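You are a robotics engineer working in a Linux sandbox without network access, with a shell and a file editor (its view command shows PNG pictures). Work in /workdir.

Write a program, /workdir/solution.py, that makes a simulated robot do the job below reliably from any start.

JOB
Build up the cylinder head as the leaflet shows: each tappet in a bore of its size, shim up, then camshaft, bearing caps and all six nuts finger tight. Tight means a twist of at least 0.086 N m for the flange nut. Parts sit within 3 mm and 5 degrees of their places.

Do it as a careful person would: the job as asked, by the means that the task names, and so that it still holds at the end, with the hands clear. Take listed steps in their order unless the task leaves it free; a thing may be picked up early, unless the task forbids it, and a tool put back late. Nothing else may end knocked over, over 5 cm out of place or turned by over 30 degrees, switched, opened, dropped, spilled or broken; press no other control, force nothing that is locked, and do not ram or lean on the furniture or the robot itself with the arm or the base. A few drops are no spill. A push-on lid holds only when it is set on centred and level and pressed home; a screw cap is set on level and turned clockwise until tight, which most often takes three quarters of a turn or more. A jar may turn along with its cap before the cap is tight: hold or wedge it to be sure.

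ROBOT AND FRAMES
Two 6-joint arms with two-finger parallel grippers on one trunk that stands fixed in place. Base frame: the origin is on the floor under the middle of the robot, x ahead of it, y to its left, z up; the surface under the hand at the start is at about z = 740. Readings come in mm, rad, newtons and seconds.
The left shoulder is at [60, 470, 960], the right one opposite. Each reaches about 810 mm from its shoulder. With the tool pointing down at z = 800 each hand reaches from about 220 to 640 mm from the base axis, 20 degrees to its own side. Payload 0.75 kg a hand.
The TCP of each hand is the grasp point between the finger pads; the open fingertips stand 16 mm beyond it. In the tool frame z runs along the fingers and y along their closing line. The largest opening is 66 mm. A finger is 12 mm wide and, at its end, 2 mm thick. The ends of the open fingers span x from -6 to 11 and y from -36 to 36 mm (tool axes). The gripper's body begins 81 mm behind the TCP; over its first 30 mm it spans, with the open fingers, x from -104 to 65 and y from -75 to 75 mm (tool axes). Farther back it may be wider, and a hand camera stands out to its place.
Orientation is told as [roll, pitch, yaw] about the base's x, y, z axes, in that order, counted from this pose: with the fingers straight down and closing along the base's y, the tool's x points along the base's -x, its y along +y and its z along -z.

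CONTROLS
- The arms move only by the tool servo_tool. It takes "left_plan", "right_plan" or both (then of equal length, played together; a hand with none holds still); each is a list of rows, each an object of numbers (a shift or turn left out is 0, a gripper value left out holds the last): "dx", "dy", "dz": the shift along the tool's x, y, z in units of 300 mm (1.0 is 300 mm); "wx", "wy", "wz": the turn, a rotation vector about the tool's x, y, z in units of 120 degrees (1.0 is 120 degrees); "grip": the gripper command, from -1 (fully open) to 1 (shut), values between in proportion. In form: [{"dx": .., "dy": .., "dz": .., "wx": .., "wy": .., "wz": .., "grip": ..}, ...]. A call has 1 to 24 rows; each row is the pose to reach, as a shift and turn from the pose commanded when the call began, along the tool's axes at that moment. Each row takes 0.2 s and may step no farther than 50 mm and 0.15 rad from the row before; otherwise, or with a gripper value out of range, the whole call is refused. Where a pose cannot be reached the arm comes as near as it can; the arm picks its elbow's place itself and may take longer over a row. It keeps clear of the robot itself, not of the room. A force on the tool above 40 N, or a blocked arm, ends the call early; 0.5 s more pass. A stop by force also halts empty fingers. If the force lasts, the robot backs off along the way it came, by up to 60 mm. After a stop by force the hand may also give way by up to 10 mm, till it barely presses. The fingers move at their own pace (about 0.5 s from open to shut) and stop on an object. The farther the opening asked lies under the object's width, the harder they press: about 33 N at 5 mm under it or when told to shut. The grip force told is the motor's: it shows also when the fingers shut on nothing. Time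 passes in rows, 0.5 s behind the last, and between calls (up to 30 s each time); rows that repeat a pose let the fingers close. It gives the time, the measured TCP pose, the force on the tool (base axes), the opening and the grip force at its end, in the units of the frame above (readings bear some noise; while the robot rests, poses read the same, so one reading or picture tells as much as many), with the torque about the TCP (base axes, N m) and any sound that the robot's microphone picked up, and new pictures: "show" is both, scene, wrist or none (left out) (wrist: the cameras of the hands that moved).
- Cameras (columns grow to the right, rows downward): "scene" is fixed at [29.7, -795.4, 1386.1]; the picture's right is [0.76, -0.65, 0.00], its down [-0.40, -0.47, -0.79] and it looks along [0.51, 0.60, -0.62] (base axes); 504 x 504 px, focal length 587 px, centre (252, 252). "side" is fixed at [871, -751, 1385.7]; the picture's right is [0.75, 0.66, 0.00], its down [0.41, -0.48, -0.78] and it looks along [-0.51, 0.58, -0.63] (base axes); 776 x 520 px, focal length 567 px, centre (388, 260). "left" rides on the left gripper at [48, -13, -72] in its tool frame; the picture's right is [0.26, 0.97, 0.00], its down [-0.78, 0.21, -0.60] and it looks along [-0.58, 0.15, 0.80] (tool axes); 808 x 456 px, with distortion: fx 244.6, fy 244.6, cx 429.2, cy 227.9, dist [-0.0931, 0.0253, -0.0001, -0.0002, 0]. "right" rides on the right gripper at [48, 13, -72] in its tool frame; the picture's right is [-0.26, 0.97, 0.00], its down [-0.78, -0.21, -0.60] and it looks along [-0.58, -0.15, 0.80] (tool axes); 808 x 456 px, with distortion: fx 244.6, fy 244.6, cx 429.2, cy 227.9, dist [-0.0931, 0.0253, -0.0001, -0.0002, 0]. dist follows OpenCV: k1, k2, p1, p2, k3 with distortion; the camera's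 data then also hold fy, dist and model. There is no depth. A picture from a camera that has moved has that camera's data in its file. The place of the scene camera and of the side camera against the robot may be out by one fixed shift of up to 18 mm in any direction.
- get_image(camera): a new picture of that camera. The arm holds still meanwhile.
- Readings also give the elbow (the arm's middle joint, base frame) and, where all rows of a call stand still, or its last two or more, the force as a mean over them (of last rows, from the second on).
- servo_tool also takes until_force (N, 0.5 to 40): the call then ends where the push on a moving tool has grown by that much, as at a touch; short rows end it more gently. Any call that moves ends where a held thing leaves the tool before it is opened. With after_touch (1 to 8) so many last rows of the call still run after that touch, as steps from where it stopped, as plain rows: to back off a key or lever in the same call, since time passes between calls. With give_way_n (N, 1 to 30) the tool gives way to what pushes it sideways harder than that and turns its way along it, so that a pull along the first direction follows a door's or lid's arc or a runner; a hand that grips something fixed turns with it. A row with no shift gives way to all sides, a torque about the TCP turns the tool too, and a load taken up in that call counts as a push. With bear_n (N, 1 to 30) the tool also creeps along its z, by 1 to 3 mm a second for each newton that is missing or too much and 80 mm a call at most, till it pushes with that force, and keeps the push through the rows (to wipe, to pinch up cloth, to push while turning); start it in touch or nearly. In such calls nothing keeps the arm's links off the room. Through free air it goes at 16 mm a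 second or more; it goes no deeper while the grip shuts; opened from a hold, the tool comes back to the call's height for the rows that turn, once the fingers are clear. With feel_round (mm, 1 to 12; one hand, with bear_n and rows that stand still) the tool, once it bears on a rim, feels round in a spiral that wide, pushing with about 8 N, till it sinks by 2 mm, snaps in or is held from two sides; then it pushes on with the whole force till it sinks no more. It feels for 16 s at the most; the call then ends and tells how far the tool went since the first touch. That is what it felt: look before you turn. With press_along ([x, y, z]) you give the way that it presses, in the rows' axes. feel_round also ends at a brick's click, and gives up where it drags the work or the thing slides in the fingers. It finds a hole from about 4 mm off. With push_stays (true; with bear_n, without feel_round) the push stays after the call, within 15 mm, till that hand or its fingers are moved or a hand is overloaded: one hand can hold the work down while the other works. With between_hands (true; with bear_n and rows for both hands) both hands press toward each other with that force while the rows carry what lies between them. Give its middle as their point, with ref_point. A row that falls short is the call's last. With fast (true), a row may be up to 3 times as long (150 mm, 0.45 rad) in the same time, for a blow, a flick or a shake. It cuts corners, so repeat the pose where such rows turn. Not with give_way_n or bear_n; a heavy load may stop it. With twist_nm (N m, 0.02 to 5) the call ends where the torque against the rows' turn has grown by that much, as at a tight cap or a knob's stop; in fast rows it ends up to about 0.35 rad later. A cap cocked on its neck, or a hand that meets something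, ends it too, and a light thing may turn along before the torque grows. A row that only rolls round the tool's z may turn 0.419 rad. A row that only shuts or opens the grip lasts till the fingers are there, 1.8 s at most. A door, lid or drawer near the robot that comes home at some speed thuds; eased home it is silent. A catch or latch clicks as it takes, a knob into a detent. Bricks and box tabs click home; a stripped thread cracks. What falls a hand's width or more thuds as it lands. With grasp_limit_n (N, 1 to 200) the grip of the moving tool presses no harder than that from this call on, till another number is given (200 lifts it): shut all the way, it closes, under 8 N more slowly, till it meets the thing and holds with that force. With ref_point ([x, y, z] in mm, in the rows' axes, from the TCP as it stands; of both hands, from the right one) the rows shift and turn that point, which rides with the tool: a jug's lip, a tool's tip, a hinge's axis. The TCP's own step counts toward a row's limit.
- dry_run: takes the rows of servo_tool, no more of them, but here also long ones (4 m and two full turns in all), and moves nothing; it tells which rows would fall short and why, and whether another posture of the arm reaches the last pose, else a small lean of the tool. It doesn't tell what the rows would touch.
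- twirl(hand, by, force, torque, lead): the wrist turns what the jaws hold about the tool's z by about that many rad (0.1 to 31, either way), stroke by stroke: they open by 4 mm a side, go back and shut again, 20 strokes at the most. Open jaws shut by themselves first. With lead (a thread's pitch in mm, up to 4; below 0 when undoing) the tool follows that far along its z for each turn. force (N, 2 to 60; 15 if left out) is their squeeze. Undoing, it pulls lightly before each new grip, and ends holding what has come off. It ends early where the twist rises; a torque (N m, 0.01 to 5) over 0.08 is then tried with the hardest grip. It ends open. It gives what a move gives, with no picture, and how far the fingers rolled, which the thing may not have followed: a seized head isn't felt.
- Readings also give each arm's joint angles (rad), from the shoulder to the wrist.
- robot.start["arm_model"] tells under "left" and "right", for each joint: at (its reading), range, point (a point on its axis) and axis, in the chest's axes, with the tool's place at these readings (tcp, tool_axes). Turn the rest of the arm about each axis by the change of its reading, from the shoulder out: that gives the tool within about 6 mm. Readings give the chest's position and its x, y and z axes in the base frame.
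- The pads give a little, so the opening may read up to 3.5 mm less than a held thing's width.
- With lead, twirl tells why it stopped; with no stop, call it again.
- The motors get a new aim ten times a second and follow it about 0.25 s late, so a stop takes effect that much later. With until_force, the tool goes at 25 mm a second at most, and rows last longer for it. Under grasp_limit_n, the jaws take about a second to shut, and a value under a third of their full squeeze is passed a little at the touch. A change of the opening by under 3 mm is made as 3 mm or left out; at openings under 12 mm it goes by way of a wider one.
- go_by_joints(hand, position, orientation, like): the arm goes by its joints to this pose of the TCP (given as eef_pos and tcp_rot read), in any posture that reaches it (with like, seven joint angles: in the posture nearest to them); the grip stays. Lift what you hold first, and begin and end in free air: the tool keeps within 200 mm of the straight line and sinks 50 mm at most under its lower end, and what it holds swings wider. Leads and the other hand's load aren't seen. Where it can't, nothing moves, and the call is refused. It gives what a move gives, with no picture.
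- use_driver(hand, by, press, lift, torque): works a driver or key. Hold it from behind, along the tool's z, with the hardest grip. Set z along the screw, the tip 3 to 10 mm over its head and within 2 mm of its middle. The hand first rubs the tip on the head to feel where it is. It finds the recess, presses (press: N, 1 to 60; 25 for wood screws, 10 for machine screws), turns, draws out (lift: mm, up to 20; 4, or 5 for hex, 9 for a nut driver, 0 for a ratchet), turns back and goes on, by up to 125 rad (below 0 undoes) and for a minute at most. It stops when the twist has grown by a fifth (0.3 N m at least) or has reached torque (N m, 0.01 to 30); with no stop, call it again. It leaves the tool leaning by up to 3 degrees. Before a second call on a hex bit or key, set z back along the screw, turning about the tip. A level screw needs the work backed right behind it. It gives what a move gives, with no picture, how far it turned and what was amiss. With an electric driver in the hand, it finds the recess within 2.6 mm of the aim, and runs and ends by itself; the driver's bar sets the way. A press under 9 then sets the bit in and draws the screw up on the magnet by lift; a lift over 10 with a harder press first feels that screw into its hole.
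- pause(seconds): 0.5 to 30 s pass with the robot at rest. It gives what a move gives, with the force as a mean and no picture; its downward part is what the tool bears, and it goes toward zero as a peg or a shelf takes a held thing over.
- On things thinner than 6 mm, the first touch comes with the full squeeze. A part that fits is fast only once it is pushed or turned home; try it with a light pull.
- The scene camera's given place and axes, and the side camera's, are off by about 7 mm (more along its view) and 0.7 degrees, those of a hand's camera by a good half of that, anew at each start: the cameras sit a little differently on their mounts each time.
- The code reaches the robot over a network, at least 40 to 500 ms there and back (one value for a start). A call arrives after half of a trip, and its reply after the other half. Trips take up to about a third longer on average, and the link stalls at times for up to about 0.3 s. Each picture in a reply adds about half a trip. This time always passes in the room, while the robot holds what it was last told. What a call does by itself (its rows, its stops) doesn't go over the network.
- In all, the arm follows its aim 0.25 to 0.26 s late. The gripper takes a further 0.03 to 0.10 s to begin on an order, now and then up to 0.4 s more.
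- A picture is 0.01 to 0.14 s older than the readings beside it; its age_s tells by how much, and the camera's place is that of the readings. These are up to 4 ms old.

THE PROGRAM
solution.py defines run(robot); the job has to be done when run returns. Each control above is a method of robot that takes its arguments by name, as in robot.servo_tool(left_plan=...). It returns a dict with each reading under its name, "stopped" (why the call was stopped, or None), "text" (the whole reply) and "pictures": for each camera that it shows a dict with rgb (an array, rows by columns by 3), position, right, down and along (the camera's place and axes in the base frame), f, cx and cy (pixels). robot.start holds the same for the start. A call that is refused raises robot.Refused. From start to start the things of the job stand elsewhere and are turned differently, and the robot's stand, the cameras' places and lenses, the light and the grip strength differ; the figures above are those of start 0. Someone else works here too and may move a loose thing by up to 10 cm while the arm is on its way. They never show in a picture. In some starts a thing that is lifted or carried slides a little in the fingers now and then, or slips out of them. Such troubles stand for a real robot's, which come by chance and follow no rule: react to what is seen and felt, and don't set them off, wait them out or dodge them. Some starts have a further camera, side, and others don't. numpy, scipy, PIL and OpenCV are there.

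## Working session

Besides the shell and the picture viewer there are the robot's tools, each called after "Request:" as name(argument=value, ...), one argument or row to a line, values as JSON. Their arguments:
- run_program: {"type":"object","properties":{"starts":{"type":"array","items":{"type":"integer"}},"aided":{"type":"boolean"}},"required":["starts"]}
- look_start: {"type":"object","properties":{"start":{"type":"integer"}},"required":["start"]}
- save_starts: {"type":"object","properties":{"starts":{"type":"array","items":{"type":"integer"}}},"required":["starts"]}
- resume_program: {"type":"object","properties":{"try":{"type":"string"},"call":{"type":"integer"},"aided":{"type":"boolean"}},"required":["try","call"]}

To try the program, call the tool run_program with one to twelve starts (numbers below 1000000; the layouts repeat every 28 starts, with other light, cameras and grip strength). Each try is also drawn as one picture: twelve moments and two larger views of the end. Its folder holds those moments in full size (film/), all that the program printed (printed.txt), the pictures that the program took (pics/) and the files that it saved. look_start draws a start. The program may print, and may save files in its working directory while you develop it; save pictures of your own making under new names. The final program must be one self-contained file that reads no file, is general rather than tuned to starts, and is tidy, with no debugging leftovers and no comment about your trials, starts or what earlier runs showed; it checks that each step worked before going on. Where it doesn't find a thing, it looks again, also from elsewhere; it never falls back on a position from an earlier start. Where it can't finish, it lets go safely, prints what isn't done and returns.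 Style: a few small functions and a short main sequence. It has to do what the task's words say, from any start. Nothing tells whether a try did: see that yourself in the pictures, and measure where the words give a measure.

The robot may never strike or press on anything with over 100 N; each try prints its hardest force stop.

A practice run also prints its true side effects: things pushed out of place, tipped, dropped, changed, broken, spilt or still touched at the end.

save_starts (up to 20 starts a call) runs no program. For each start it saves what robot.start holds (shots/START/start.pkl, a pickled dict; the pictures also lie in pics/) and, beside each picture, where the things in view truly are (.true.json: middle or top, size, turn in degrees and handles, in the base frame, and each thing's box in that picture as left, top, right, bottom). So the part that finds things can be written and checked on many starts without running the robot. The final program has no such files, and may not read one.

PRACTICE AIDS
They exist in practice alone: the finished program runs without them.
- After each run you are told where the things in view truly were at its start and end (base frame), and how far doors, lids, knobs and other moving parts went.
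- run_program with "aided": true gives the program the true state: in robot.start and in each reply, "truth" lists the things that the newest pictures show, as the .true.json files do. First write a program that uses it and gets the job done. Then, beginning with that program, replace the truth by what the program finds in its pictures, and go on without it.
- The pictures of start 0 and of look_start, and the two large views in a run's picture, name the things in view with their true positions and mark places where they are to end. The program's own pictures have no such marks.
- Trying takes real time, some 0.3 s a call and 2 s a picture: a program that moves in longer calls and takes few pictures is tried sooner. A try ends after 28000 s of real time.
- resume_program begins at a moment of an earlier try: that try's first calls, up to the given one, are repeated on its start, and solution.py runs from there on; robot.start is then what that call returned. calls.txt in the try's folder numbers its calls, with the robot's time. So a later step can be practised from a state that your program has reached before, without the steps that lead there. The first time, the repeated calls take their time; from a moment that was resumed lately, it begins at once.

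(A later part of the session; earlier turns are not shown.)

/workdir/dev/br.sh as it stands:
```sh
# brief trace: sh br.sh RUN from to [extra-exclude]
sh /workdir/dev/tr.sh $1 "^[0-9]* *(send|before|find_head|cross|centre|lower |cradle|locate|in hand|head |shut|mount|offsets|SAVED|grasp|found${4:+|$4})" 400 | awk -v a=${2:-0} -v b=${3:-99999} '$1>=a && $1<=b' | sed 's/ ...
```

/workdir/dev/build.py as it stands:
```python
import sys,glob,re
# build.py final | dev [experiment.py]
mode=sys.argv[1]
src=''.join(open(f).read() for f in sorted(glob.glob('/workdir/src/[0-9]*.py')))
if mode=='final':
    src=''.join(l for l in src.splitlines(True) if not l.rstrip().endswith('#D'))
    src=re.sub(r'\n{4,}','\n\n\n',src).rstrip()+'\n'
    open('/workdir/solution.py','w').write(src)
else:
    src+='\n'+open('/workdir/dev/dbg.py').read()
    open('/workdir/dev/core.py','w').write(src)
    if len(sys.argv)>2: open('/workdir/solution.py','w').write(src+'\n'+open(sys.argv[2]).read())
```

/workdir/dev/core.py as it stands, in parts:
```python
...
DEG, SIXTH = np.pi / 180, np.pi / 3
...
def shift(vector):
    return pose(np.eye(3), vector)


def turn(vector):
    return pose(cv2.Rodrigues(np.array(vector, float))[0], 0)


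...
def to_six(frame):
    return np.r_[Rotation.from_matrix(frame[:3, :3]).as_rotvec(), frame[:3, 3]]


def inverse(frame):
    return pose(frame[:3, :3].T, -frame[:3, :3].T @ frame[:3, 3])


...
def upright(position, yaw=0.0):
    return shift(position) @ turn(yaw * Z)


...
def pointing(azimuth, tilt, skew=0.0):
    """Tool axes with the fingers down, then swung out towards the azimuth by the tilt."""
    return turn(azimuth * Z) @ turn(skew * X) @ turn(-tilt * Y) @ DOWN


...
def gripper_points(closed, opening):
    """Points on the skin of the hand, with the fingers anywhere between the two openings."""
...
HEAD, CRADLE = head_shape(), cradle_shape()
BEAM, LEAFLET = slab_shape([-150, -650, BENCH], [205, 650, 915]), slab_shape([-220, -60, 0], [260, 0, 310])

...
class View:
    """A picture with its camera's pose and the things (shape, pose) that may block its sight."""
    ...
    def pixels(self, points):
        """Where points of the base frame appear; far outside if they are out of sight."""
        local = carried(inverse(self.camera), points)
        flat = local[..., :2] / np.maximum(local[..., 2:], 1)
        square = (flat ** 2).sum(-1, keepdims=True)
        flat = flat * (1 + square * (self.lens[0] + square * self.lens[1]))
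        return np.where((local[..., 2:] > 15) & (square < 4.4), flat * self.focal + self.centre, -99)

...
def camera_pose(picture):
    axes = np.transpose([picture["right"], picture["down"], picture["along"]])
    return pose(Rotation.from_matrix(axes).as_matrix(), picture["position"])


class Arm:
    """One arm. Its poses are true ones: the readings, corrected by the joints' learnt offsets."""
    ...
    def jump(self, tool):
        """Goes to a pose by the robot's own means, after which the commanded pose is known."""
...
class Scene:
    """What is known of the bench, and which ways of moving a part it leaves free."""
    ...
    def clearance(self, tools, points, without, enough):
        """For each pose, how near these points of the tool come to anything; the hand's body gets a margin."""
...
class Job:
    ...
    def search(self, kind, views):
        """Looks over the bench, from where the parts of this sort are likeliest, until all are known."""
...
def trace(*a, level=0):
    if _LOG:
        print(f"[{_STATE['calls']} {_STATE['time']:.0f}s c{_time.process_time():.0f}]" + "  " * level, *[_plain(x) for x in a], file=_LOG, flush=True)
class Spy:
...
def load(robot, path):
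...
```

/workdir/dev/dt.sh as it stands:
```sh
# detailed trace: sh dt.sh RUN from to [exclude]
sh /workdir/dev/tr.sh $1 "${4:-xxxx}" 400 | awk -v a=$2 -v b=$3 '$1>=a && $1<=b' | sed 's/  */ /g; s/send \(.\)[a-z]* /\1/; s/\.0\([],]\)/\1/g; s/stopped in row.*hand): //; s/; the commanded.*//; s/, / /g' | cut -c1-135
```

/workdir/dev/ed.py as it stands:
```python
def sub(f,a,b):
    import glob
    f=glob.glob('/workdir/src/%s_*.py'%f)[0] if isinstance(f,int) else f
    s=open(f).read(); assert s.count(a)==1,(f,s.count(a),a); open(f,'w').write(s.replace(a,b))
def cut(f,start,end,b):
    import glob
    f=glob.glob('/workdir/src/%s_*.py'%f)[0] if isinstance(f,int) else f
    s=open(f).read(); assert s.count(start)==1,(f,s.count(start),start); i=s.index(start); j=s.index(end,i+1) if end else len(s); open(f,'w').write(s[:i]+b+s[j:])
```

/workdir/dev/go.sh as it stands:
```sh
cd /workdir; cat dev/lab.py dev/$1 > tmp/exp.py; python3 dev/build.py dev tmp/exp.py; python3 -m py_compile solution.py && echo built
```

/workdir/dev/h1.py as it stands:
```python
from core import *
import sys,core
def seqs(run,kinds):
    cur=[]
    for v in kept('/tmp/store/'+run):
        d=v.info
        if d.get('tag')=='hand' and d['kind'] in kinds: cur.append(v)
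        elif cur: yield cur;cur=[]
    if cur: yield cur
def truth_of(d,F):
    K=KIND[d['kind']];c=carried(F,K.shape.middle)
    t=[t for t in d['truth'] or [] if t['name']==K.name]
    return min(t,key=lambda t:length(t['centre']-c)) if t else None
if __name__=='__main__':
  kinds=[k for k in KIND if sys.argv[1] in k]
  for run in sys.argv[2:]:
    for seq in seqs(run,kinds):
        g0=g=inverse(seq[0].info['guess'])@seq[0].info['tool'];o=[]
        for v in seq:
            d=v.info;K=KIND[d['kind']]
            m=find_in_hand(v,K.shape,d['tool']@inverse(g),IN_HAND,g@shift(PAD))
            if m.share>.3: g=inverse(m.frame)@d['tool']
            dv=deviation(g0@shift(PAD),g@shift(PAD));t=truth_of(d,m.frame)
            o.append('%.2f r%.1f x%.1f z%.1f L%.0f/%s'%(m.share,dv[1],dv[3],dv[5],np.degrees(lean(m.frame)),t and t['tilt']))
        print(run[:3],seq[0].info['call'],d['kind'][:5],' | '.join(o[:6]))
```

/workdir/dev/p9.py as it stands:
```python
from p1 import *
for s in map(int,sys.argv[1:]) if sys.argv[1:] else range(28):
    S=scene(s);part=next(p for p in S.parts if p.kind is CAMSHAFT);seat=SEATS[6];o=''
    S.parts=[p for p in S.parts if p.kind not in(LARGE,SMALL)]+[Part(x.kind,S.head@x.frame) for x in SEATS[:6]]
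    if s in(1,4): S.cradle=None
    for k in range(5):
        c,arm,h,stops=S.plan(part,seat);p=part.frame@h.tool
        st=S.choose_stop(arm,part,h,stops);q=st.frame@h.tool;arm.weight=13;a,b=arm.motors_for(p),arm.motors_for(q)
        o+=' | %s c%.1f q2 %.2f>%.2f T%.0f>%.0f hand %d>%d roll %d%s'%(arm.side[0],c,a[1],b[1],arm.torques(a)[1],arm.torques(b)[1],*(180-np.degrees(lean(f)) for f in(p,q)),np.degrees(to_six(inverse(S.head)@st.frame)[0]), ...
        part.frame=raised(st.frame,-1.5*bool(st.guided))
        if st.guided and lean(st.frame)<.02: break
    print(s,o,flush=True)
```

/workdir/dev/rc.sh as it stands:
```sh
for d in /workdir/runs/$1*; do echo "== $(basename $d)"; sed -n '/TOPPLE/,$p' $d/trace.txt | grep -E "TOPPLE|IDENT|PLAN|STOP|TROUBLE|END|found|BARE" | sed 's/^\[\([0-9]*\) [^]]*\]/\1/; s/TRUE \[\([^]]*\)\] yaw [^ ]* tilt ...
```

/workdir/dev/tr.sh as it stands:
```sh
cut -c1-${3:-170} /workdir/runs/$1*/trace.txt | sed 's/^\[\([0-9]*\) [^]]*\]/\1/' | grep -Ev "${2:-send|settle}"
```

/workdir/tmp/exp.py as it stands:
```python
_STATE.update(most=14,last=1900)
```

```bash
cd /workdir; cat > dev/x20.py <<'E'
def run(robot):
    robot=Spy(robot);a=Arm(robot,'right')
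    a.jump(shift([350,-40,900])@pointing(90*DEG,0))
    for z in (785,825,860):
      for az,roll,tilt in ((90,-10,0),(90,0,0),(90,10,0),(90,20,0),(90,30,0),(90,0,20),(0,0,0),(0,0,20),(0,0,40),(45,0,0)):
        rows=[];xs=np.arange(400,210,-8)
        for x in xs:
            T=shift([x,-40,z])@turn(-roll*DEG*Y)@pointing(az*DEG,tilt*DEG);st=to_six(inverse(a.command)@T)/np.repeat([120*DEG,300],3)
            rows.append(dict(zip(("wx","wy","wz","dx","dy","dz"),st.tolist())))
        S=Scene([a,a],upright([2000,0,0]));g=[S.clearance((shift([x,-40,z])@turn(-roll*DEG*Y)@pointing(az*DEG,tilt*DEG))[None],gripper_points(33,40),None,20)[0] for x in xs]
        r=robot.dry_run(right_plan=rows);trace(z,az,roll,tilt,'mine',xs[np.argmax(np.array(g)<0)],r['text'][:300].replace('\n',' '))
E
sh dev/go.sh x20.py
```

```text
built
```

Request:
run_program(
  starts=[58],
  aided=true,
)

```text
start 58: the program crashed; ended at 0 s after 1 calls; force stops 0; side effects: none; picture: runs/037_start58/film.png
truly, at the start (base frame, mm): large tappet middle [382.0, 295.0, 757.0], turned -102.0 degrees; small tappet middle [368.0, 226.0, 757.0], turned -102.0 degrees; large tappet middle [307.0, 239.0, 757.0], turned -102.0 degrees; small tappet middle [443.0, 282.0, 757.0], turned -102.0 degrees; large tappet middle [321.0, 308.0, 757.0], turned -102.0 degrees; small tappet middle [428.0, 214.0, 757.0], turned -102.0 degrees; camshaft middle [293.0, -45.0, 780.0], turned -93.0 degrees; bearing cap middle [532.0, -298.0, 754.0], turned -94.0 degrees; bearing cap middle [528.0, -356.0, 754.0], turned -94.0 degrees; bearing cap middle [524.0, -414.0, 754.0], turned -94.0 degrees; flange nut middle [453.0, -293.0, 750.0], turned -94.0 degrees; flange nut middle [407.0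, -290.0, 750.0], turned -94.0 degrees; flange nut middle [449.0, -351.0, 750.0], turned -94.0 degrees; flange nut middle [403.0, -347.0, 750.0], turned -94.0 degrees; flange nut middle [445.0, -408.0, 750.0], turned -94.0 degrees; flange nut middle [399.0, -405.0, 750.0], turned -94.0 degrees
truly, at the end (base frame, mm): large tappet middle [382.0, 295.0, 757.0], turned -102.0 degrees; small tappet middle [368.0, 226.0, 757.0], turned -102.0 degrees; large tappet middle [307.0, 239.0, 757.0], turned -102.0 degrees; small tappet middle [443.0, 282.0, 757.0], turned -102.0 degrees; large tappet middle [321.0, 308.0, 757.0], turned -102.0 degrees; small tappet middle [428.0, 214.0, 757.0], turned -102.0 degrees; camshaft middle [293.0, -45.0, 780.0], turned -93.0 degrees; bearing cap middle [532.0, -298.0, 754.0], turned -94.0 degrees; bearing cap middle [528.0, -356.0, 754.0], turned -94.0 degrees; bearing cap middle [524.0, -414.0, 754.0], turned -94.0 degrees; flange nut middle [453.0, -293.0, 750.0], turned -94.0 degrees; flange nut middle [407.0, -290.0, 750.0], turned -94.0 degrees; flange nut middle [449.0, -351.0, 750.0], turned -94.0 degrees; flange nut middle [403.0, -347.0, 750.0], turned -94.0 degrees; flange nut middle [445.0, -408.0, 750.0], turned -94.0 degrees; flange nut middle [399.0, -405.0, 750.0], turned -94.0 degrees
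Traceback (most recent call last):
  File "solution.py", line 1767, in run
    a.jump(shift([350,-40,900])@pointing(90*DEG,0))
    ~~~~~~^^^^^^^^^^^^^^^^^^^^^^^^^^^^^^^^^^^^^^^^^
  File "solution.py", line 754, in jump
    raise Trouble(refusal) from None
<run_path>.Trouble: it found no way there; nothing moved
```

```bash
cd /workdir; cut -c1-330 runs/037*/trace.txt
```

```text
(no output)
```

```bash
cd /workdir; sed -i "s/^    a.jump(shift/    b=Arm(robot,'left');b.jump(b.parking);a.jump(shift/" dev/x20.py; sh dev/go.sh x20.py
```

```text
built
```

Request:
run_program(
  starts=[58],
  aided=true,
)

```text
start 58: the program ran to its end; ended at 8 s after 32 calls; force stops 0; side effects: none; picture: runs/038_start58/film.png
truly, at the start (base frame, mm): large tappet middle [382.0, 295.0, 757.0], turned -102.0 degrees; small tappet middle [368.0, 226.0, 757.0], turned -102.0 degrees; large tappet middle [307.0, 239.0, 757.0], turned -102.0 degrees; small tappet middle [443.0, 282.0, 757.0], turned -102.0 degrees; large tappet middle [321.0, 308.0, 757.0], turned -102.0 degrees; small tappet middle [428.0, 214.0, 757.0], turned -102.0 degrees; camshaft middle [293.0, -45.0, 780.0], turned -93.0 degrees; bearing cap middle [532.0, -298.0, 754.0], turned -94.0 degrees; bearing cap middle [528.0, -356.0, 754.0], turned -94.0 degrees; bearing cap middle [524.0, -414.0, 754.0], turned -94.0 degrees; flange nut middle [453.0, -293.0, 750.0], turned -94.0 degrees; flange nut middle [407.0, -290.0, 750.0], turned -94.0 degrees; flange nut middle [449.0, -351.0, 750.0], turned -94.0 degrees; flange nut middle [403.0, -347.0, 750.0], turned -94.0 degrees; flange nut middle [445.0, -408.0, 750.0], turned -94.0 degrees; flange nut middle [399.0, -405.0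, 750.0], turned -94.0 degrees
truly, at the end (base frame, mm): large tappet middle [382.0, 295.0, 757.0], turned -102.0 degrees; small tappet middle [368.0, 226.0, 757.0], turned -102.0 degrees; large tappet middle [307.0, 239.0, 757.0], turned -102.0 degrees; small tappet middle [443.0, 282.0, 757.0], turned -102.0 degrees; large tappet middle [321.0, 308.0, 757.0], turned -102.0 degrees; small tappet middle [428.0, 214.0, 757.0], turned -102.0 degrees; camshaft middle [293.0, -45.0, 780.0], turned -93.0 degrees; bearing cap middle [532.0, -298.0, 754.0], turned -94.0 degrees; bearing cap middle [528.0, -356.0, 754.0], turned -94.0 degrees; bearing cap middle [524.0, -414.0, 754.0], turned -94.0 degrees; flange nut middle [453.0, -293.0, 750.0], turned -94.0 degrees; flange nut middle [407.0, -290.0, 750.0], turned -94.0 degrees; flange nut middle [449.0, -351.0, 750.0], turned -94.0 degrees; flange nut middle [403.0, -347.0, 750.0], turned -94.0 degrees; flange nut middle [445.0, -408.0, 750.0], turned -94.0 degrees; flange nut middle [399.0, -405.0, 750.0], turned -94.0 degrees
```

```bash
cd /workdir; cut -c1-260 runs/038*/trace.txt | sed 's/^\[[^]]*\]//'
```

```text
 785 90 -10 0 mine 272 right hand would fall short: row 23, 24 (row 23: the arm would meet the robot's body; short by 5.0 mm and 0.0 rad; no clear posture reaches the last pose from here; it does with the tool turned by [0.0, 0.524, 0.0] rad about the
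 785 90 0 0 mine 288 right hand would fall short: row 22, 23, 24 (row 22: the arm would meet the robot's body; short by 6.0 mm and 0.0 rad; no clear posture reaches the last pose from here)
 785 90 10 0 mine 304 right hand would fall short: row 21, 22, 23, 24 (row 21: the arm would meet the robot's body; short by 7.0 mm and 0.0 rad; no clear posture reaches the last pose from here)
 785 90 20 0 mine 320 right hand would fall short: row 17, 18, 19, 20, 21, 22, 23, 24 (row 17: the arm would meet the robot's body; short by 4.0 mm and 0.0 rad; no clear posture reaches the last pose from here)
 785 90 30 0 mine 328 right hand would fall short: row 15, 16, 17, 18, 19, 20, 21, 22, 23, 24 (row 15: the arm would meet the robot's body; short by 4.0 mm and 0.0 rad; no clear posture reaches the last pose from here)
 785 90 0 20 mine 288 right hand would fall short: row 22, 23, 24 (row 22: the arm would meet the robot's body; short by 7.0 mm and 0.0 rad; no clear posture reaches the last pose from here)
 !! reach ['every row is in reach']
 785 0 0 0 mine 272 every row is in reach
 785 0 0 20 mine 296 right hand would fall short: row 19, 20, 21, 22, 23, 24 (row 19: the arm would meet the robot's body; short by 4.0 mm and 0.0 rad; no clear posture reaches the last pose from here; it does with the tool turned by [-0.175, 0.192, 
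 785 0 0 40 mine 360 right hand would fall short: row 17, 18, 19, 20, 21, 22, 23, 24 (row 17: the arm would meet the robot's body; short by 9.0 mm and 0.0 rad; no clear posture reaches the last pose from here; it does with the tool turned by [0.0, 0.
 785 45 0 0 mine 280 right hand would fall short: row 22, 23, 24 (row 22: the arm would meet the robot's body; short by 8.0 mm and 0.0 rad; no clear posture reaches the last pose from here; it does with the tool turned by [0.0, 0.524, 0.0] rad about 
 825 90 -10 0 mine 272 right hand would fall short: row 24 (row 24: the arm would meet the robot's body; short by 4.0 mm and 0.0 rad; no clear posture reaches the last pose from here; it does with the tool turned by [0.0, 0.524, 0.0] rad about the ba
 825 90 0 0 mine 288 right hand would fall short: row 24 (row 24: the arm would meet the robot's body; short by 9.0 mm and 0.0 rad; no clear posture reaches the last pose from here)
 825 90 10 0 mine 304 right hand would fall short: row 23, 24 (row 23: the arm would meet the robot's body; short by 6.0 mm and 0.0 rad; no clear posture reaches the last pose from here)
 825 90 20 0 mine 320 right hand would fall short: row 22, 23, 24 (row 22: the arm would meet the robot's body; short by 9.0 mm and 0.0 rad; no clear posture reaches the last pose from here)
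 825 90 30 0 mine 328 right hand would fall short: row 21, 22, 23, 24 (row 21: the arm would meet the robot's body; short by 12.0 mm and 0.0 rad; no clear posture reaches the last pose from here)
 825 90 0 20 mine 288 right hand would fall short: row 24 (row 24: the arm would meet the robot's body; short by 11.0 mm and 0.0 rad; no clear posture reaches the last pose from here)
 !! reach ['every row is in reach']
 825 0 0 0 mine 272 every row is in reach
 !! reach ['every row is in reach']
 825 0 0 20 mine 296 every row is in reach
 !! reach ['every row is in reach']
 825 0 0 40 mine 320 every row is in reach
 825 45 0 0 mine 280 right hand would fall short: row 24 (row 24: the arm would meet the robot's body; short by 5.0 mm and 0.0 rad; no clear posture reaches the last pose from here; it does with the tool turned by [0.0, 0.262, 0.0] rad about the base
 !! reach ['every row is in reach']
 860 90 -10 0 mine 240 every row is in reach
 !! reach ['every row is in reach']
 860 90 0 0 mine 248 every row is in reach
 !! reach ['every row is in reach']
 860 90 10 0 mine 256 every row is in reach
 !! reach ['every row is in reach']
 860 90 20 0 mine 304 every row is in reach
 !! reach ['every row is in reach']
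 860 90 30 0 mine 328 every row is in reach
 !! reach ['every row is in reach']
 860 90 0 20 mine 248 every row is in reach
 !! reach ['every row is in reach']
 860 0 0 0 mine 232 every row is in reach
 !! reach ['every row is in reach']
 860 0 0 20 mine 296 every row is in reach
 !! reach ['every row is in reach']
 860 0 0 40 mine 312 every row is in reach
 !! reach ['every row is in reach']
 860 45 0 0 mine 256 every row is in reach
```

```bash
cd /workdir; cat > tmp/a.py <<'E'
from core import *
import json
ims=[]
for n in('scene','side'):
    c=json.load(open('/workdir/start0/pics/000_%s.json'%n));c['rgb']=cv2.imread('/workdir/start0/pics/000_%s.png'%n)
    v=View(c,camera_pose(c));im=(255*(v.rgb/255.)**.6).astype(np.uint8)
    for (x,z),col in(((205,915),(0,0,255)),((165,840),(0,255,0))):
        for p in v.pixels(np.array([[x,y,z] for y in range(-600,601,40)],float)): cv2.circle(im,tuple(p.round().astype(int).tolist()),2,col,-1)
    ims.append(im[:504])
cv2.imwrite('/workdir/tmp/z.png',np.hstack(ims))
E
dev/py ../tmp/a.py
```

```text
(no output)
```

View /workdir/tmp/z.png

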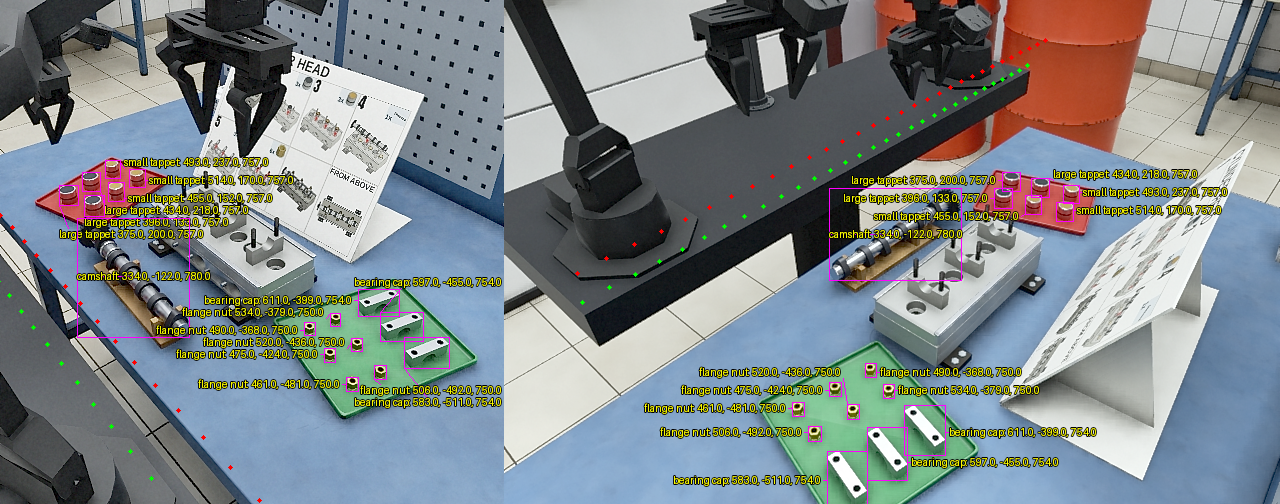

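```bash
cd /workdir; cat > tmp/e.py <<'E'
from ed import *
sub(2,"[205, 650, 915]","[185, 650, 842]")
E
dev/py ../tmp/e.py; python3 dev/build.py dev; (time dev/py p9.py 0 1 2 3 4 6 7 9 11 ) > tmp/o1.txt 2>&1 & cd /workdir; sleep 3; dev/py p9.py 12 16 17 18 19 21 23 24 26 | cut -c1-250; wait; cut -c1-250 tmp/o1.txt
```

```text
12  | l c5.2 q2 0.72>1.10 T15>19 hand 33>33 roll 0
16  | r c1.5 q2 0.54>0.81 T13>17 hand 22>22 roll 0
17  | l c1.6 q2 0.67>0.86 T15>17 hand 22>22 roll 0
18  | l c2.1 q2 0.78>0.94 T16>18 hand 31>31 roll 0
19  | r c1.4 q2 0.59>0.80 T13>16 hand 11>11 roll 0
21  | l c2.3 q2 0.80>0.90 T16>18 hand 33>33 roll 0
23  | r c3.1 q2 0.63>1.00 T14>19 hand 33>33 roll 0
24  | r c1.3 q2 0.44>0.59 T11>14 hand 10>10 roll 0
26  | r c1.2 q2 0.61>0.79 T13>16 hand 19>19 roll 0
0  | r c1.2 q2 0.53>0.64 T13>15 hand 19>19 roll 0
1  | r c11.0 q2 0.82>0.87 T16>15 hand 20>33 roll 170 | r c8.0 q2 0.84>0.52 T15>13 hand 20>50 roll 100 | r c5.3 q2 0.78>0.56 T15>14 hand 10>50 roll 40 | r c1.5 q2 0.77>0.53 T15>14 hand 10>30 roll 0
2  | r c1.4 q2 0.63>0.81 T14>16 hand 11>11 roll 0
3  | r c1.3 q2 0.52>0.76 T12>16 hand 19>19 roll 0
4  | r c5.6 q2 0.68>0.95 T13>17 hand 16>14 roll -29 | l c3.3 q2 0.69>1.00 T16>17 hand 26>31 roll 0
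6  | r c1.9 q2 0.67>0.92 T15>18 hand 24>24 roll 0
7  | l c1.3 q2 0.66>0.81 T14>17 hand 20>19 roll 0
9  | r c1.3 q2 0.61>0.71 T13>15 hand 10>10 roll 0
11  | r c2.0 q2 0.63>0.88 T14>18 hand 31>31 roll 0

real	1m55.958s
user	1m54.206s
sys	0m1.325s
```

```bash
cd /workdir; sh dev/br.sh 036_start65 70 130 | cut -c1-130; cat dev/vw.py | head -30; dev/py vw.py 036_start65 102 112 120
```

```text
70 lowered [0 0.4 -0 -0.6 0.8 1.2]
72 PLAN large tappet [415.5 20.7 813.2] right 1.19 tilt -10 
88 STOP seat [451.4 -169.6 805.1] lean 0.0 0 hand 10.18 10.0
89 !! stopped the held thing left the tool
89 TROUBLE the held thing left the tool
91 LOST large tappet [416.5 23.5 909.3] T[447, 10, 822] 155
99 LOST large tappet [442.4 18.6 831.2] T[447, 10, 822] 155
100 IDENTIFIED (59, 0.75) 8.92 [445.7 15 818.8] 161.5 T[447, 10, 822] 155
102 BARE ['[400 400 742]']
102 PLAN large tappet [441.8 17 831.6] left inf tilt 0 FALLEN
102 LOST large tappet [441.8 17 831.6] T[447, 10, 822] 155
102 TROUBLE no way to bring the large tappet to its place
108 LOST large tappet [443.1 16.1 828.3] T[447, 10, 822] 155
109 IDENTIFIED (50, 0.66) 5.05 [446 15.4 817.6] 164.54 T[447, 10, 822] 155
112 BARE ['[400 400 742]']
112 PLAN large tappet [443.3 17.7 830.6] left inf tilt 0 FALLEN
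112 LOST large tappet [443.3 17.7 830.6] T[447, 10, 822] 155
112 TROUBLE no way to bring the large tappet to its place
117 LOST large tappet [440.8 18.5 833.2] T[447, 10, 822] 155
118 IDENTIFIED (56, 0.82) 15.22 [447.8 12.7 815.9] 157.36 T[447, 10, 822] 155
120 BARE ['[400 400 742]']
120 PLAN large tappet [443.4 15.6 828.4] left inf tilt 0 FALLEN
120 LOST large tappet [443.4 15.6 828.4] T[447, 10, 822] 155
120 TROUBLE no way to bring the large tappet to its place
125 LOST large tappet [442.4 18.5 830.7] T[447, 10, 822] 155
126 IDENTIFIED (60, 0.75) 9.52 [445.6 15.1 818.9] 162.13 T[447, 10, 822] 155
128 BARE ['[400 400 742]']
128 PLAN large tappet [442.1 17.3 831.7] left inf tilt 0 FALLEN
128 LOST large tappet [442.1 17.3 831.7] T[447, 10, 822] 155
128 TROUBLE no way to bring the large tappet to its place
import sys
from core import *
# vw.py RUN calls... : full hand views with head + part overlay
run=sys.argv[1];calls=list(map(int,sys.argv[2:]));ims=[]
for v in kept('/tmp/store/'+run,min(calls),max(calls)):
    d=v.info
    if d['call'] in calls:
        im=drawn(v,[(KIND[d['kind']].shape,d['frame'])] if d['kind'] else [],1);cv2.putText(im,'%s %d'%(d['tag'],d['call']),(5,15),0,.5,(0,255,255));ims.append(im)
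        S=Scene([],d['head']);P=gripper_points(d['opening'],d['opening']);W=carried(d['tool'],P);g=HEAD.distance(carried(inverse(d['head']),W));k=g.argmin()
        print(d['call'],'gap to head',g[k].round(1),'tool pt',P[k].round(1),'head pt',carried(inverse(d['head']),W[k]).round(1))
if len(ims)%2 and len(ims)>1: ims.append(ims[0]*0)
cv2.imwrite('/workdir/tmp/z.png',np.vstack([np.hstack(ims[i:i+2]) for i in range(0,len(ims),2)]))Traceback (most recent call last):
  File "/workdir/dev/vw.py", line 12, in <module>
    cv2.imwrite('/workdir/tmp/z.png',np.vstack([np.hstack(ims[i:i+2]) for i in range(0,len(ims),2)]))
                                     ~~~~~~~~~^^^^^^^^^^^^^^^^^^^^^^^^^^^^^^^^^^^^^^^^^^^^^^^^^^^^^^
    return _nx.concatenate(arrs, 0, dtype=dtype, casting=casting)
           ~~~~~~~~~~~~~~~^^^^^^^^^^^^^^^^^^^^^^^^^^^^^^^^^^^^^^^
ValueError: need at least one array to concatenate
```

View /workdir/tmp/z.png

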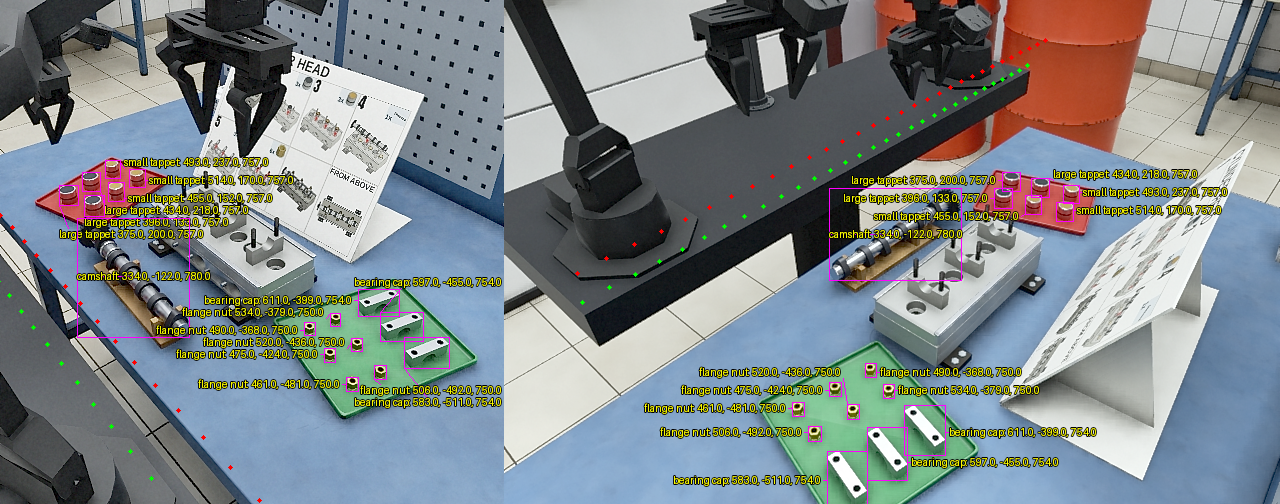

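```bash
cd /workdir; cat dev/sheet.py | head -20; dev/py sheet.py 036_start65 "(100,109,118,126)" 3 50; sh dev/dt.sh 036_start65 84 91
```

```text
import sys,glob; sys.path.insert(0,'/workdir/dev')
from core import *
def sheet(run,calls,out,k=3,half=70,draw=True):
    ims=[]
    for v in kept('/tmp/store/'+run,min(calls),max(calls)):
        d=v.info
        if d['call'] in calls and d['kind']:
            K=KIND[d['kind']];F=d['frame']
            im=drawn(v,[(K.shape,F)] if draw else [],k,(carried(F,(K.shape.low+K.shape.high)/2),half));cv2.putText(im,'%s %d'%(d['tag'],d['call']),(5,15),0,.5,(0,255,255));ims.append(im)
    while len(ims)%3: ims.append(ims[0]*0)
    cv2.imwrite(out,np.vstack([np.hstack(ims[i:i+3]) for i in range(0,len(ims),3)]))
if __name__=='__main__': sheet(sys.argv[1],eval(sys.argv[2]),'/workdir/tmp/z.png',*map(eval,sys.argv[3:]))
84 r2 at [414.8 16 845.5] e [3 -14 -6 2 -10 1] q [904 942 785 73 1305 2553] w 49.0 F [-7.5 -10.1 0.7] 
84 centre [0 0.2 -0.4]
84 lower [0 0.2 -0.4] strain 0.0
84 centre [0 0.2 0.6]
85 locate (55 0.76) [0 0 0 -0.3 -0.1 0.1]
85 grasp error [-0.1 0.3 0.2 0.2 -0.1 -0.5] TRUE [417 15 827] yaw 14.0 tilt 0 off [-1.8 6.2 -0.4]
86 r3 at [414.8 16.8 845.6] e [2 -13 -9 3 -5 -1] q [905 941 787 72 1300 2555] w 31.7 F [-3.6 -5.1 0.9] 
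86 shut 31.7 33.0
87 r6 at [415.2 17.9 880.9] e [0 -58 -9 -3 3 4] q [905 919 710 73 1395 2564] w 31.7 F [-0.6 -0.9 -4.9] 
88 in hand (55 0.76) [-0.1 -0.7 -0 -0 0.1 0.7] w 31.7 lean 0.93 TRUE [417 17 864] yaw 14.0 tilt 0 off [-1.3 6.2 -1.9]
88 STOP seat [451.4 -169.6 805.1] lean 0.0 0 hand 10.18 10.0
88 cross right 940 [450.4 -164.8 869.5]
89 !! stopped the held thing left the tool
89 r5 at [416 18 941.3] e [-0 -10 -9 5 2 3] q [905 944 461 66 1614 2587] w 0.0 F [-3 -5.5 -2] the held thing left the tool
89 TROUBLE the held thing left the tool
91 LOST large tappet [416.5 23.5 909.3] TRUE [447 10 822] yaw 116.0 tilt 155 off [-30.5 13.3 100.8]
```

View /workdir/tmp/z.png

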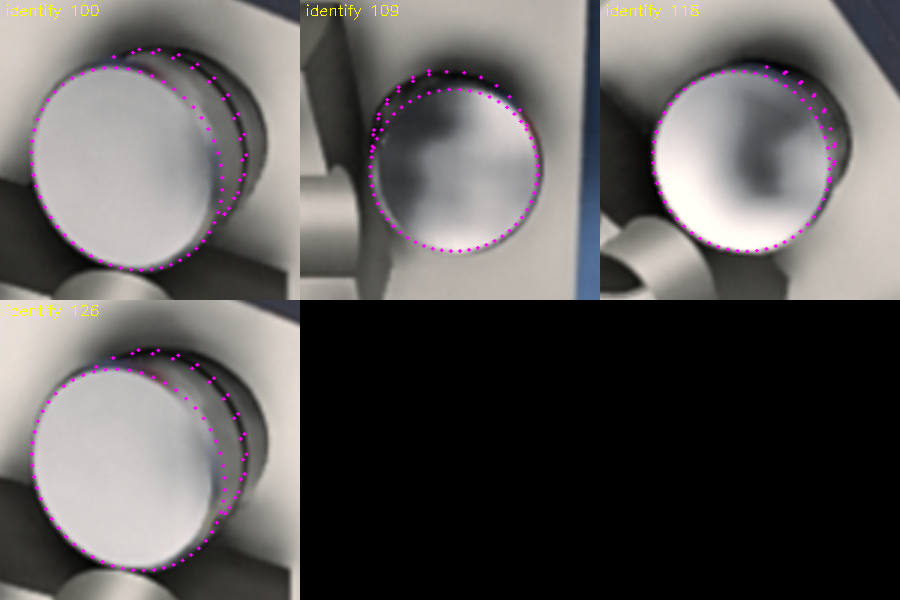

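```bash
cd /workdir; for d in runs/02[2-9]* runs/03[0-6]*; do grep -A3 "TROUBLE the held thing left" $d/trace.txt | grep LOST | sed "s/^\[\([0-9]*\) [^]]*\]/$(basename $d) \1/; s/ off.*//; s/yaw [^ ]* //"; done; cat dev/p8.py
```

```text
from p1 import *
import time,sys
rng=np.random.default_rng(0)
for s in map(int,sys.argv[1:]):
  for K in (SMALL,CAP,NUT):
    for i in range(1,len(K.rests)):
        if K is NUT and i in (3,5): continue
        S=scene(s);p=[p for p in S.parts if p.kind is K][rng.integers(3)];r=K.rests[i].frame;yaw=rng.uniform(0,6.28)
        p.frame=upright(p.frame[:3,3],yaw)@shift(carried(r,K.shape.middle)*[-1,-1,0])@r;o='';S.bare_spots=[np.array([400,np.sign(p.frame[1,3])*400,742])]*int(S.head[0,3]>520);t0=time.time()
        while p.fallen and len(o)<150:
            R=S.plan(p,SEATS[0])
            if R.cost==np.inf: o+=' INF';break
            f=S.choose_stop(R.arm,p,R.hold,[Stop(p.frame)]).frame;st=S.choose_stop(R.arm,p,R.hold,R.stops)
            o+=' [%.1f w%d %d>%d lean %d z%d]'%(R.cost,R.hold.width,180-np.degrees(lean(f@R.hold.tool)),180-np.degrees(lean(st.frame@R.hold.tool)),np.degrees(lean(st.frame)),st.frame[2,3]);p.frame=st.frame
        print(s,K.name[:5],i,int(np.degrees(yaw)),o,'%.0fs'%(time.time()-t0),flush=True)
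```

```bash
cd /workdir; for d in runs/02[2-9]* runs/03[0-6]*; do f=$d/trace.txt; [ -f $f ] || f=/tmp/store/$(basename $d)/trace.txt; [ -f $f ] && grep -A8 "TROUBLE.*held thing left" $f | grep LOST | sed "s/^\[\([0-9]*\) [^]]*\]/$(basename $d) \1/; s/ off.*//; s/yaw [^ ]* //"; done
```

```text
022_start0 358 LOST small tappet [462.4 -34.6 840.2]
022_start0 1126 LOST small tappet [490.2 239.6 883.8]
023_start24 431 LOST bearing cap [517.6 -388.8 780.4] TRUE [511.0, -389.0, 754.0] tilt 0
024_start4 168 LOST small tappet [499.6 215.2 780] TRUE [503.0, 221.0, 757.0] tilt 0
026_start21 59 LOST camshaft [472.2 -3.6 819.1] TRUE [468.0, 8.0, 780.0] tilt 19
026_start4 203 LOST camshaft [304.3 -57.4 866.1] TRUE [266.0, -26.0, 793.0] tilt 87
028_start32 134 LOST large tappet [437.4 342 780.6] TRUE [439.0, 343.0, 757.0] tilt 0
028_start32 366 LOST camshaft [472.8 -205.3 844.8] TRUE [486.0, -217.0, 763.0] tilt 11
028_start39 509 LOST small tappet [615.1 208.5 782.2] TRUE [619.0, 248.0, 758.0] tilt 90
035_start57 413 LOST camshaft [413.7 -197 994.6] TRUE [454.0, -544.0, 780.0] tilt 122
036_start58 361 LOST camshaft [304.2 -44.5 817] TRUE [294.0, -37.0, 780.0] tilt 18
036_start58 366 LOST camshaft [291.2 -54.9 778.5] TRUE [294.0, -37.0, 780.0] tilt 18
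036_start65 91 LOST large tappet [416.5 23.5 909.3] TRUE [447.0, 10.0, 822.0] tilt 155
036_start67 432 LOST small tappet [592.9 272 781.9] TRUE [557.0, 270.0, 758.0] tilt 90
036_start81 60 LOST large tappet [573.8 314.9 826.5] TRUE [571.0, 320.0, 757.0] tilt 0
```

```bash
cd /workdir; for x in "68 795" "68 1195" "70 1056" "72 1027" "74 806" "74 1101" "79 901" "79 1196" "81 777" "81 1047"; do set -- $x; echo "== $1 $2"; sh dev/dt.sh 036_start$1 $(($2-14)) $2 | grep -E "in hand|shut|lowered|STOP|grasp err" | tail -4 | sed 's/ off.*//; s/yaw [^ ]* //'; done
```

```text
== 68 795
789 shut 12.5 13
791 in hand (155 0.91) [-0.2 -0.6 -0 -2 0.4 3.2] w 12.5 lean 0.39 TRUE [613 -256 784] tilt 2
791 STOP seat [622.4 -5.9 868.3] lean 0.0 0 hand 45.4 45.0
795 in hand (123 0.67) [-0.5 -0 -0 -2.5 0.4 4.2] w 12.5 lean 0.26 TRUE [621 -14 902] tilt 2
== 68 1195
1192 grasp error [0.8 -0.4 1.2 0.7 0.4 -2.6] TRUE [551 -352 750] tilt 0
1193 shut 12.1 13
1195 in hand (90 0.79) [0.1 0.2 -0.3 -1.4 0.7 3.7] w 12.1 lean 0.8 TRUE [550 -353 785] tilt 1
== 70 1056
1048 STOP seat [624.1 -13 869.9] lean 0.0 0 hand 45.29 45.0
1052 in hand (167 0.79) [2.8 0.9 4.5 -0.9 -0.1 2.6] w 13.7 lean 0.24 TRUE [618 -19 907] tilt 2
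1054 in hand (172 0.82) [3.5 0.9 5.3 -1 -0.2 2.9] w 13.7 lean 0.22 TRUE [619 -20 890] tilt 1
1056 in hand (177 0.85) [4 1 5.7 -0.8 -0.2 2.6] w 13.7 lean 0.99 TRUE [620 -18 884] tilt 2
== 72 1027
1023 in hand (81 0.76) [-0.5 5.8 1.9 -1.8 -0.3 1.2] w 12.2 lean 10.04 TRUE [530 -202 882] tilt 1
1023 lowered [1 -0.3 -0.1 -1.9 -2.3 9]
1025 in hand (78 0.67) [-0.2 6.7 1.3 -2.3 -0.4 2.6] w 12.2 lean 17.17 TRUE [529 -198 886] tilt 2
1027 in hand (46 0.4) [0.9 8 1.5 -3.1 -0.5 5.9] w 12.2 lean 29.35 TRUE [527 -200 884] tilt 2
== 74 806
800 in hand (94 0.81) [0.3 -0 0.1 -2.1 0.9 2.9] w 12.1 lean 1.11 TRUE [547 -337 786] tilt 0
800 STOP seat [575.2 83 868.3] lean 0.0 0 hand 54.42 55.0
804 in hand (92 0.7) [0.4 -0.2 1.2 -2.2 0.5 3] w 12.1 lean 0.75 TRUE [570 81 908] tilt 1
806 in hand (102 0.77) [0.3 1.1 2.3 -3 0.1 4.9] w 12.1 lean 1.58 TRUE [570 80 888] tilt 1
== 74 1101
1095 shut 13.3 13
1097 in hand (132 0.76) [-0.4 0.8 0.4 -2 0.3 3.1] w 12.2 lean 0.62 TRUE [540 -396 786] tilt 2
1097 STOP seat [529.2 82.9 868.3] lean 0.0 0 hand 44.48 45.0
1101 in hand (135 0.76) [-0.7 0.9 0.3 -2.4 0.2 3.9] w 12.2 lean 0.15 TRUE [526 79 907] tilt 2
== 79 901
898 grasp error [1.1 -0.1 0.7 -0.2 -0.4 0.4] TRUE [512 -400 750] tilt 0
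899 shut 12.2 13
901 in hand (151 0.79) [1.6 1.2 1.7 -2.1 0.2 3.7] w 12.1 lean 1.66 TRUE [512 -400 786] tilt 0
== 79 1196
1193 grasp error [1.3 -0.2 0.7 -0.9 -1.7 0.1] TRUE [545 -467 750] tilt 0
1194 shut 12.1 13
1196 in hand (172 0.85) [-0.8 -1.3 0.6 -2.9 0.3 5.1] w 12.1 lean 0.48 TRUE [541 -467 784] tilt 1
== 81 777
774 grasp error [-1.3 1.2 -1.9 0.2 -2.3 -1] TRUE [426 -59 758] tilt 0
775 shut 13.7 13
777 in hand (190 0.88) [-2.6 -3.6 -1.3 -2.3 -0.1 3.4] w 13.7 lean 1.12 TRUE [429 -60 797] tilt 1
== 81 1047
1044 grasp error [-0.3 -0.6 -1 -0.3 0.2 1] TRUE [571 -383 750] tilt 0
1045 shut 12.2 13
1047 in hand (152 0.78) [0.2 1.9 1 -2.7 0.2 4.6] w 12.2 lean 1.67 TRUE [575 -384 787] tilt 0
```

```bash
cd /workdir; cat > dev/np.py <<'E'
import re,sys,glob,numpy as np
for f in sorted(glob.glob('/workdir/runs/%s*/trace.txt'%sys.argv[1])):
    kind=None;o=[];cur=None
    for l in open(f):
        m=re.search(r'PLAN (\w+ ?\w*) ',l)
        if m: kind=m[1]
        if kind is None or not kind.startswith(sys.argv[2]): continue
        m=re.search(r'\[(\d+) .*STOP (\w+).*hand [\d.]+ ([\d.]+)',l)
        if m: cur=dict(c=m[1],seat=m[2]=='seat',hand=float(m[3]),n=0,d=None);o.append(cur)
        m=re.search(r'in hand \(.*?\) \[(.*?)\]',l)
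        if m and cur and cur['n']==0: cur['prev']=cur['d'];cur['d']=np.array(m[1].split(),float)
        if 'lowered' in l and cur: cur['n']+=1
    print(f[-12:-10],' '.join('%s:h%d z%+.0f n%d'%(c['c'],c['hand'],c['prev'][5],c['n']) for c in o if c['seat'] and c.get('prev') is not None))
E
dev/py np.py 036 flange; echo; dev/py np.py 036 small | cut -c1-200; cat dev/h2.py | cut -c1-220
```

```text
56 549:h0 z+0 n1 656:h5 z-0 n1 762:h20 z+3 n1 867:h0 z+1 n1 964:h5 z-1 n1 1065:h10 z+2 n1
57 760:h15 z+1 n2 875:h10 z+1 n1 972:h20 z+2 n1 1080:h15 z+2 n2 1192:h20 z-0 n1 1298:h20 z+0 n1
58 
60 522:h5 z+2 n1 618:h20 z-0 n1 719:h35 z+2 n1 805:h10 z-2 n1 904:h15 z+2 n1 1001:h25 z-0 n1
65 
67 824:h20 z+0 n1 910:h25 z+1 n1 996:h40 z+1 n1 1078:h10 z+1 n1 1162:h20 z-1 n1 1251:h30 z+1 n1
68 689:h30 z+1 n1 796:h45 z+0 n1 915:h30 z-1 n1 1004:h20 z-0 n1 1090:h35 z+0 n1 1196:h54 z+3 n1 1227:h55 z-0 n1
70 855:h20 z+1 n1 959:h30 z-0 n1 1048:h45 z+3 n0 1057:h43 z+0 n5 1468:h15 z-1 n1 1566:h20 z+2 n1 1682:h35 z+1 n2
72 501:h10 z+0 n1 586:h20 z-0 n1 681:h30 z-3 n1 768:h10 z+0 n6 924:h10 z+1 n3 1028:h32 z-2 n5
74 615:h20 z-1 n1 708:h35 z+0 n1 800:h55 z+3 n0 807:h53 z-1 n1 902:h15 z+1 n1 1001:h25 z-1 n1 1102:h44 z-0 n1
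79 621:h20 z+2 n6 713:h20 z+2 n1 813:h35 z+1 n1 902:h53 z+1 n2 1005:h15 z-1 n1 1098:h25 z+0 n1 1197:h46 z+0 n1
81 579:h30 z-2 n1 666:h45 z+2 n1 782:h49 z-1 n1 877:h20 z+0 n1 967:h35 z-3 n1 1080:h25 z+1 n1

56 223:h5 z+2 n1 285:h10 z-2 n1 344:h15 z+1 n1
57 369:h5 z+1 n1 429:h5 z+0 n1 491:h15 z+3 n1
58 194:h5 z+3 n1 256:h20 z-0 n1 320:h20 z-1 n1
60 196:h15 z+2 n1 266:h20 z+2 n1 297:h5 z+1 n1
65 
67 321:h40 z+1 n1 390:h40 z-1 n1 527:h40 z+2 n1
68 207:h40 z+1 n1 330:h50 z+1 n1 408:h40 z-1 n1 443:h35 z+1 n1
70 336:h20 z+0 n1 416:h20 z-1 n1 490:h40 z+0 n1
72 195:h30 z+1 n1 264:h30 z+1 n1 324:h30 z+2 n1
74 205:h30 z+0 n1 274:h30 z+2 n2 357:h40 z-2 n1
79 241:h30 z+0 n1 314:h30 z-1 n1 391:h40 z-1 n1
81 262:h40 z+2 n1 327:h40 z+2 n1 363:h35 z+1 n1
from h1 import *
import pickle,os,glob
def true_pos(v,t):
    d=v.info;H=d['head'];th=np.array([round(H[0,3]/50)*50,round((H[1,3]+10)/50)*50-10,814.])
    j=Job.__new__(Job);j.scene=Scene([],H);j.drift=np.eye(4);j.find_drift(v);j.find_drift(v)
    return carried(j.drift@H@inverse(upright(th,90*DEG)),np.array(t['centre'],float)),not np.allclose(j.drift,np.eye(4)) and t['centre'][2]>815
def data(name):
    f='/tmp/store/hand_%s.pkl'%name
    if os.path.exists(f): return pickle.load(open(f,'rb'))
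    D=[]
    for run in sorted(glob.glob('/tmp/store/035*')+glob.glob('/tmp/store/028*')):
        for seq in seqs(os.path.basename(run),[k for k in KIND if name in k]):
            S=[]
            for v in seq[:6]:
                d=v.info;t=truth_of(d,d['frame'])
                if not t: continue
                v.blinds=[b for b in v.blinds if not np.allclose(b[1],d['guess'])]
                p,ok=true_pos(v,t);v.cache={};v.info={k:d[k] for k in('call','tool','guess','kind')};S.append((v,p,ok,t['tilt']))
            D.append((run[-2:],S))
    pickle.dump(D,open(f,'wb'));return D
def test(D,name,shape=None,need=lambda m:m.share>.3,verbose=0,finder=None):
    E=[]
    for run,S in D:
        g=inverse(S[0][0].info['guess'])@S[0][0].info['tool'];tl=round(np.degrees(np.arctan2(g[2,0],-g[2,2])))
        for v,p,ok,tilt in S:
            d=v.info;K=KIND[d['kind']];sh=shape or K.shape
            m=(finder or find_in_hand)(v,sh,d['tool']@inverse(g),IN_HAND,g@shift(PAD));v.cache={}
            if need(m): g=inverse(m.frame)@d['tool']
            F=d['tool']@inverse(g);e=carried(F,sh.middle)-p
            E.append((int(run),d['call'],-tl,ok,m.count,m.share,abs(np.degrees(lean(F))-tilt),length(e[:2])*ok,e[2]*ok))
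    E=np.array(E);k=E[:,3]>0
    print(name,'n',len(E),'count min %d share min %.2f/%.2f'%(E[:,4].min(),E[~k,5].min(),E[k,5].min()),'lean err %.2f max %.1f'%(E[:,6].mean(),E[:,6].max()),'xy %.2f max %.1f'%(E[k,7].mean(),E[k,7].max()))
    if verbose: print(E[(E[:,6]>3)|(E[:,7]>1.8)])
if __name__=='__main__':
    D=data('cap');test(D,'old',verbose=1)
    for dull in (None,shade):
        S=cap_shape();S.always=1;S.dull=dull;test(D,'always',S,verbose=1)
```

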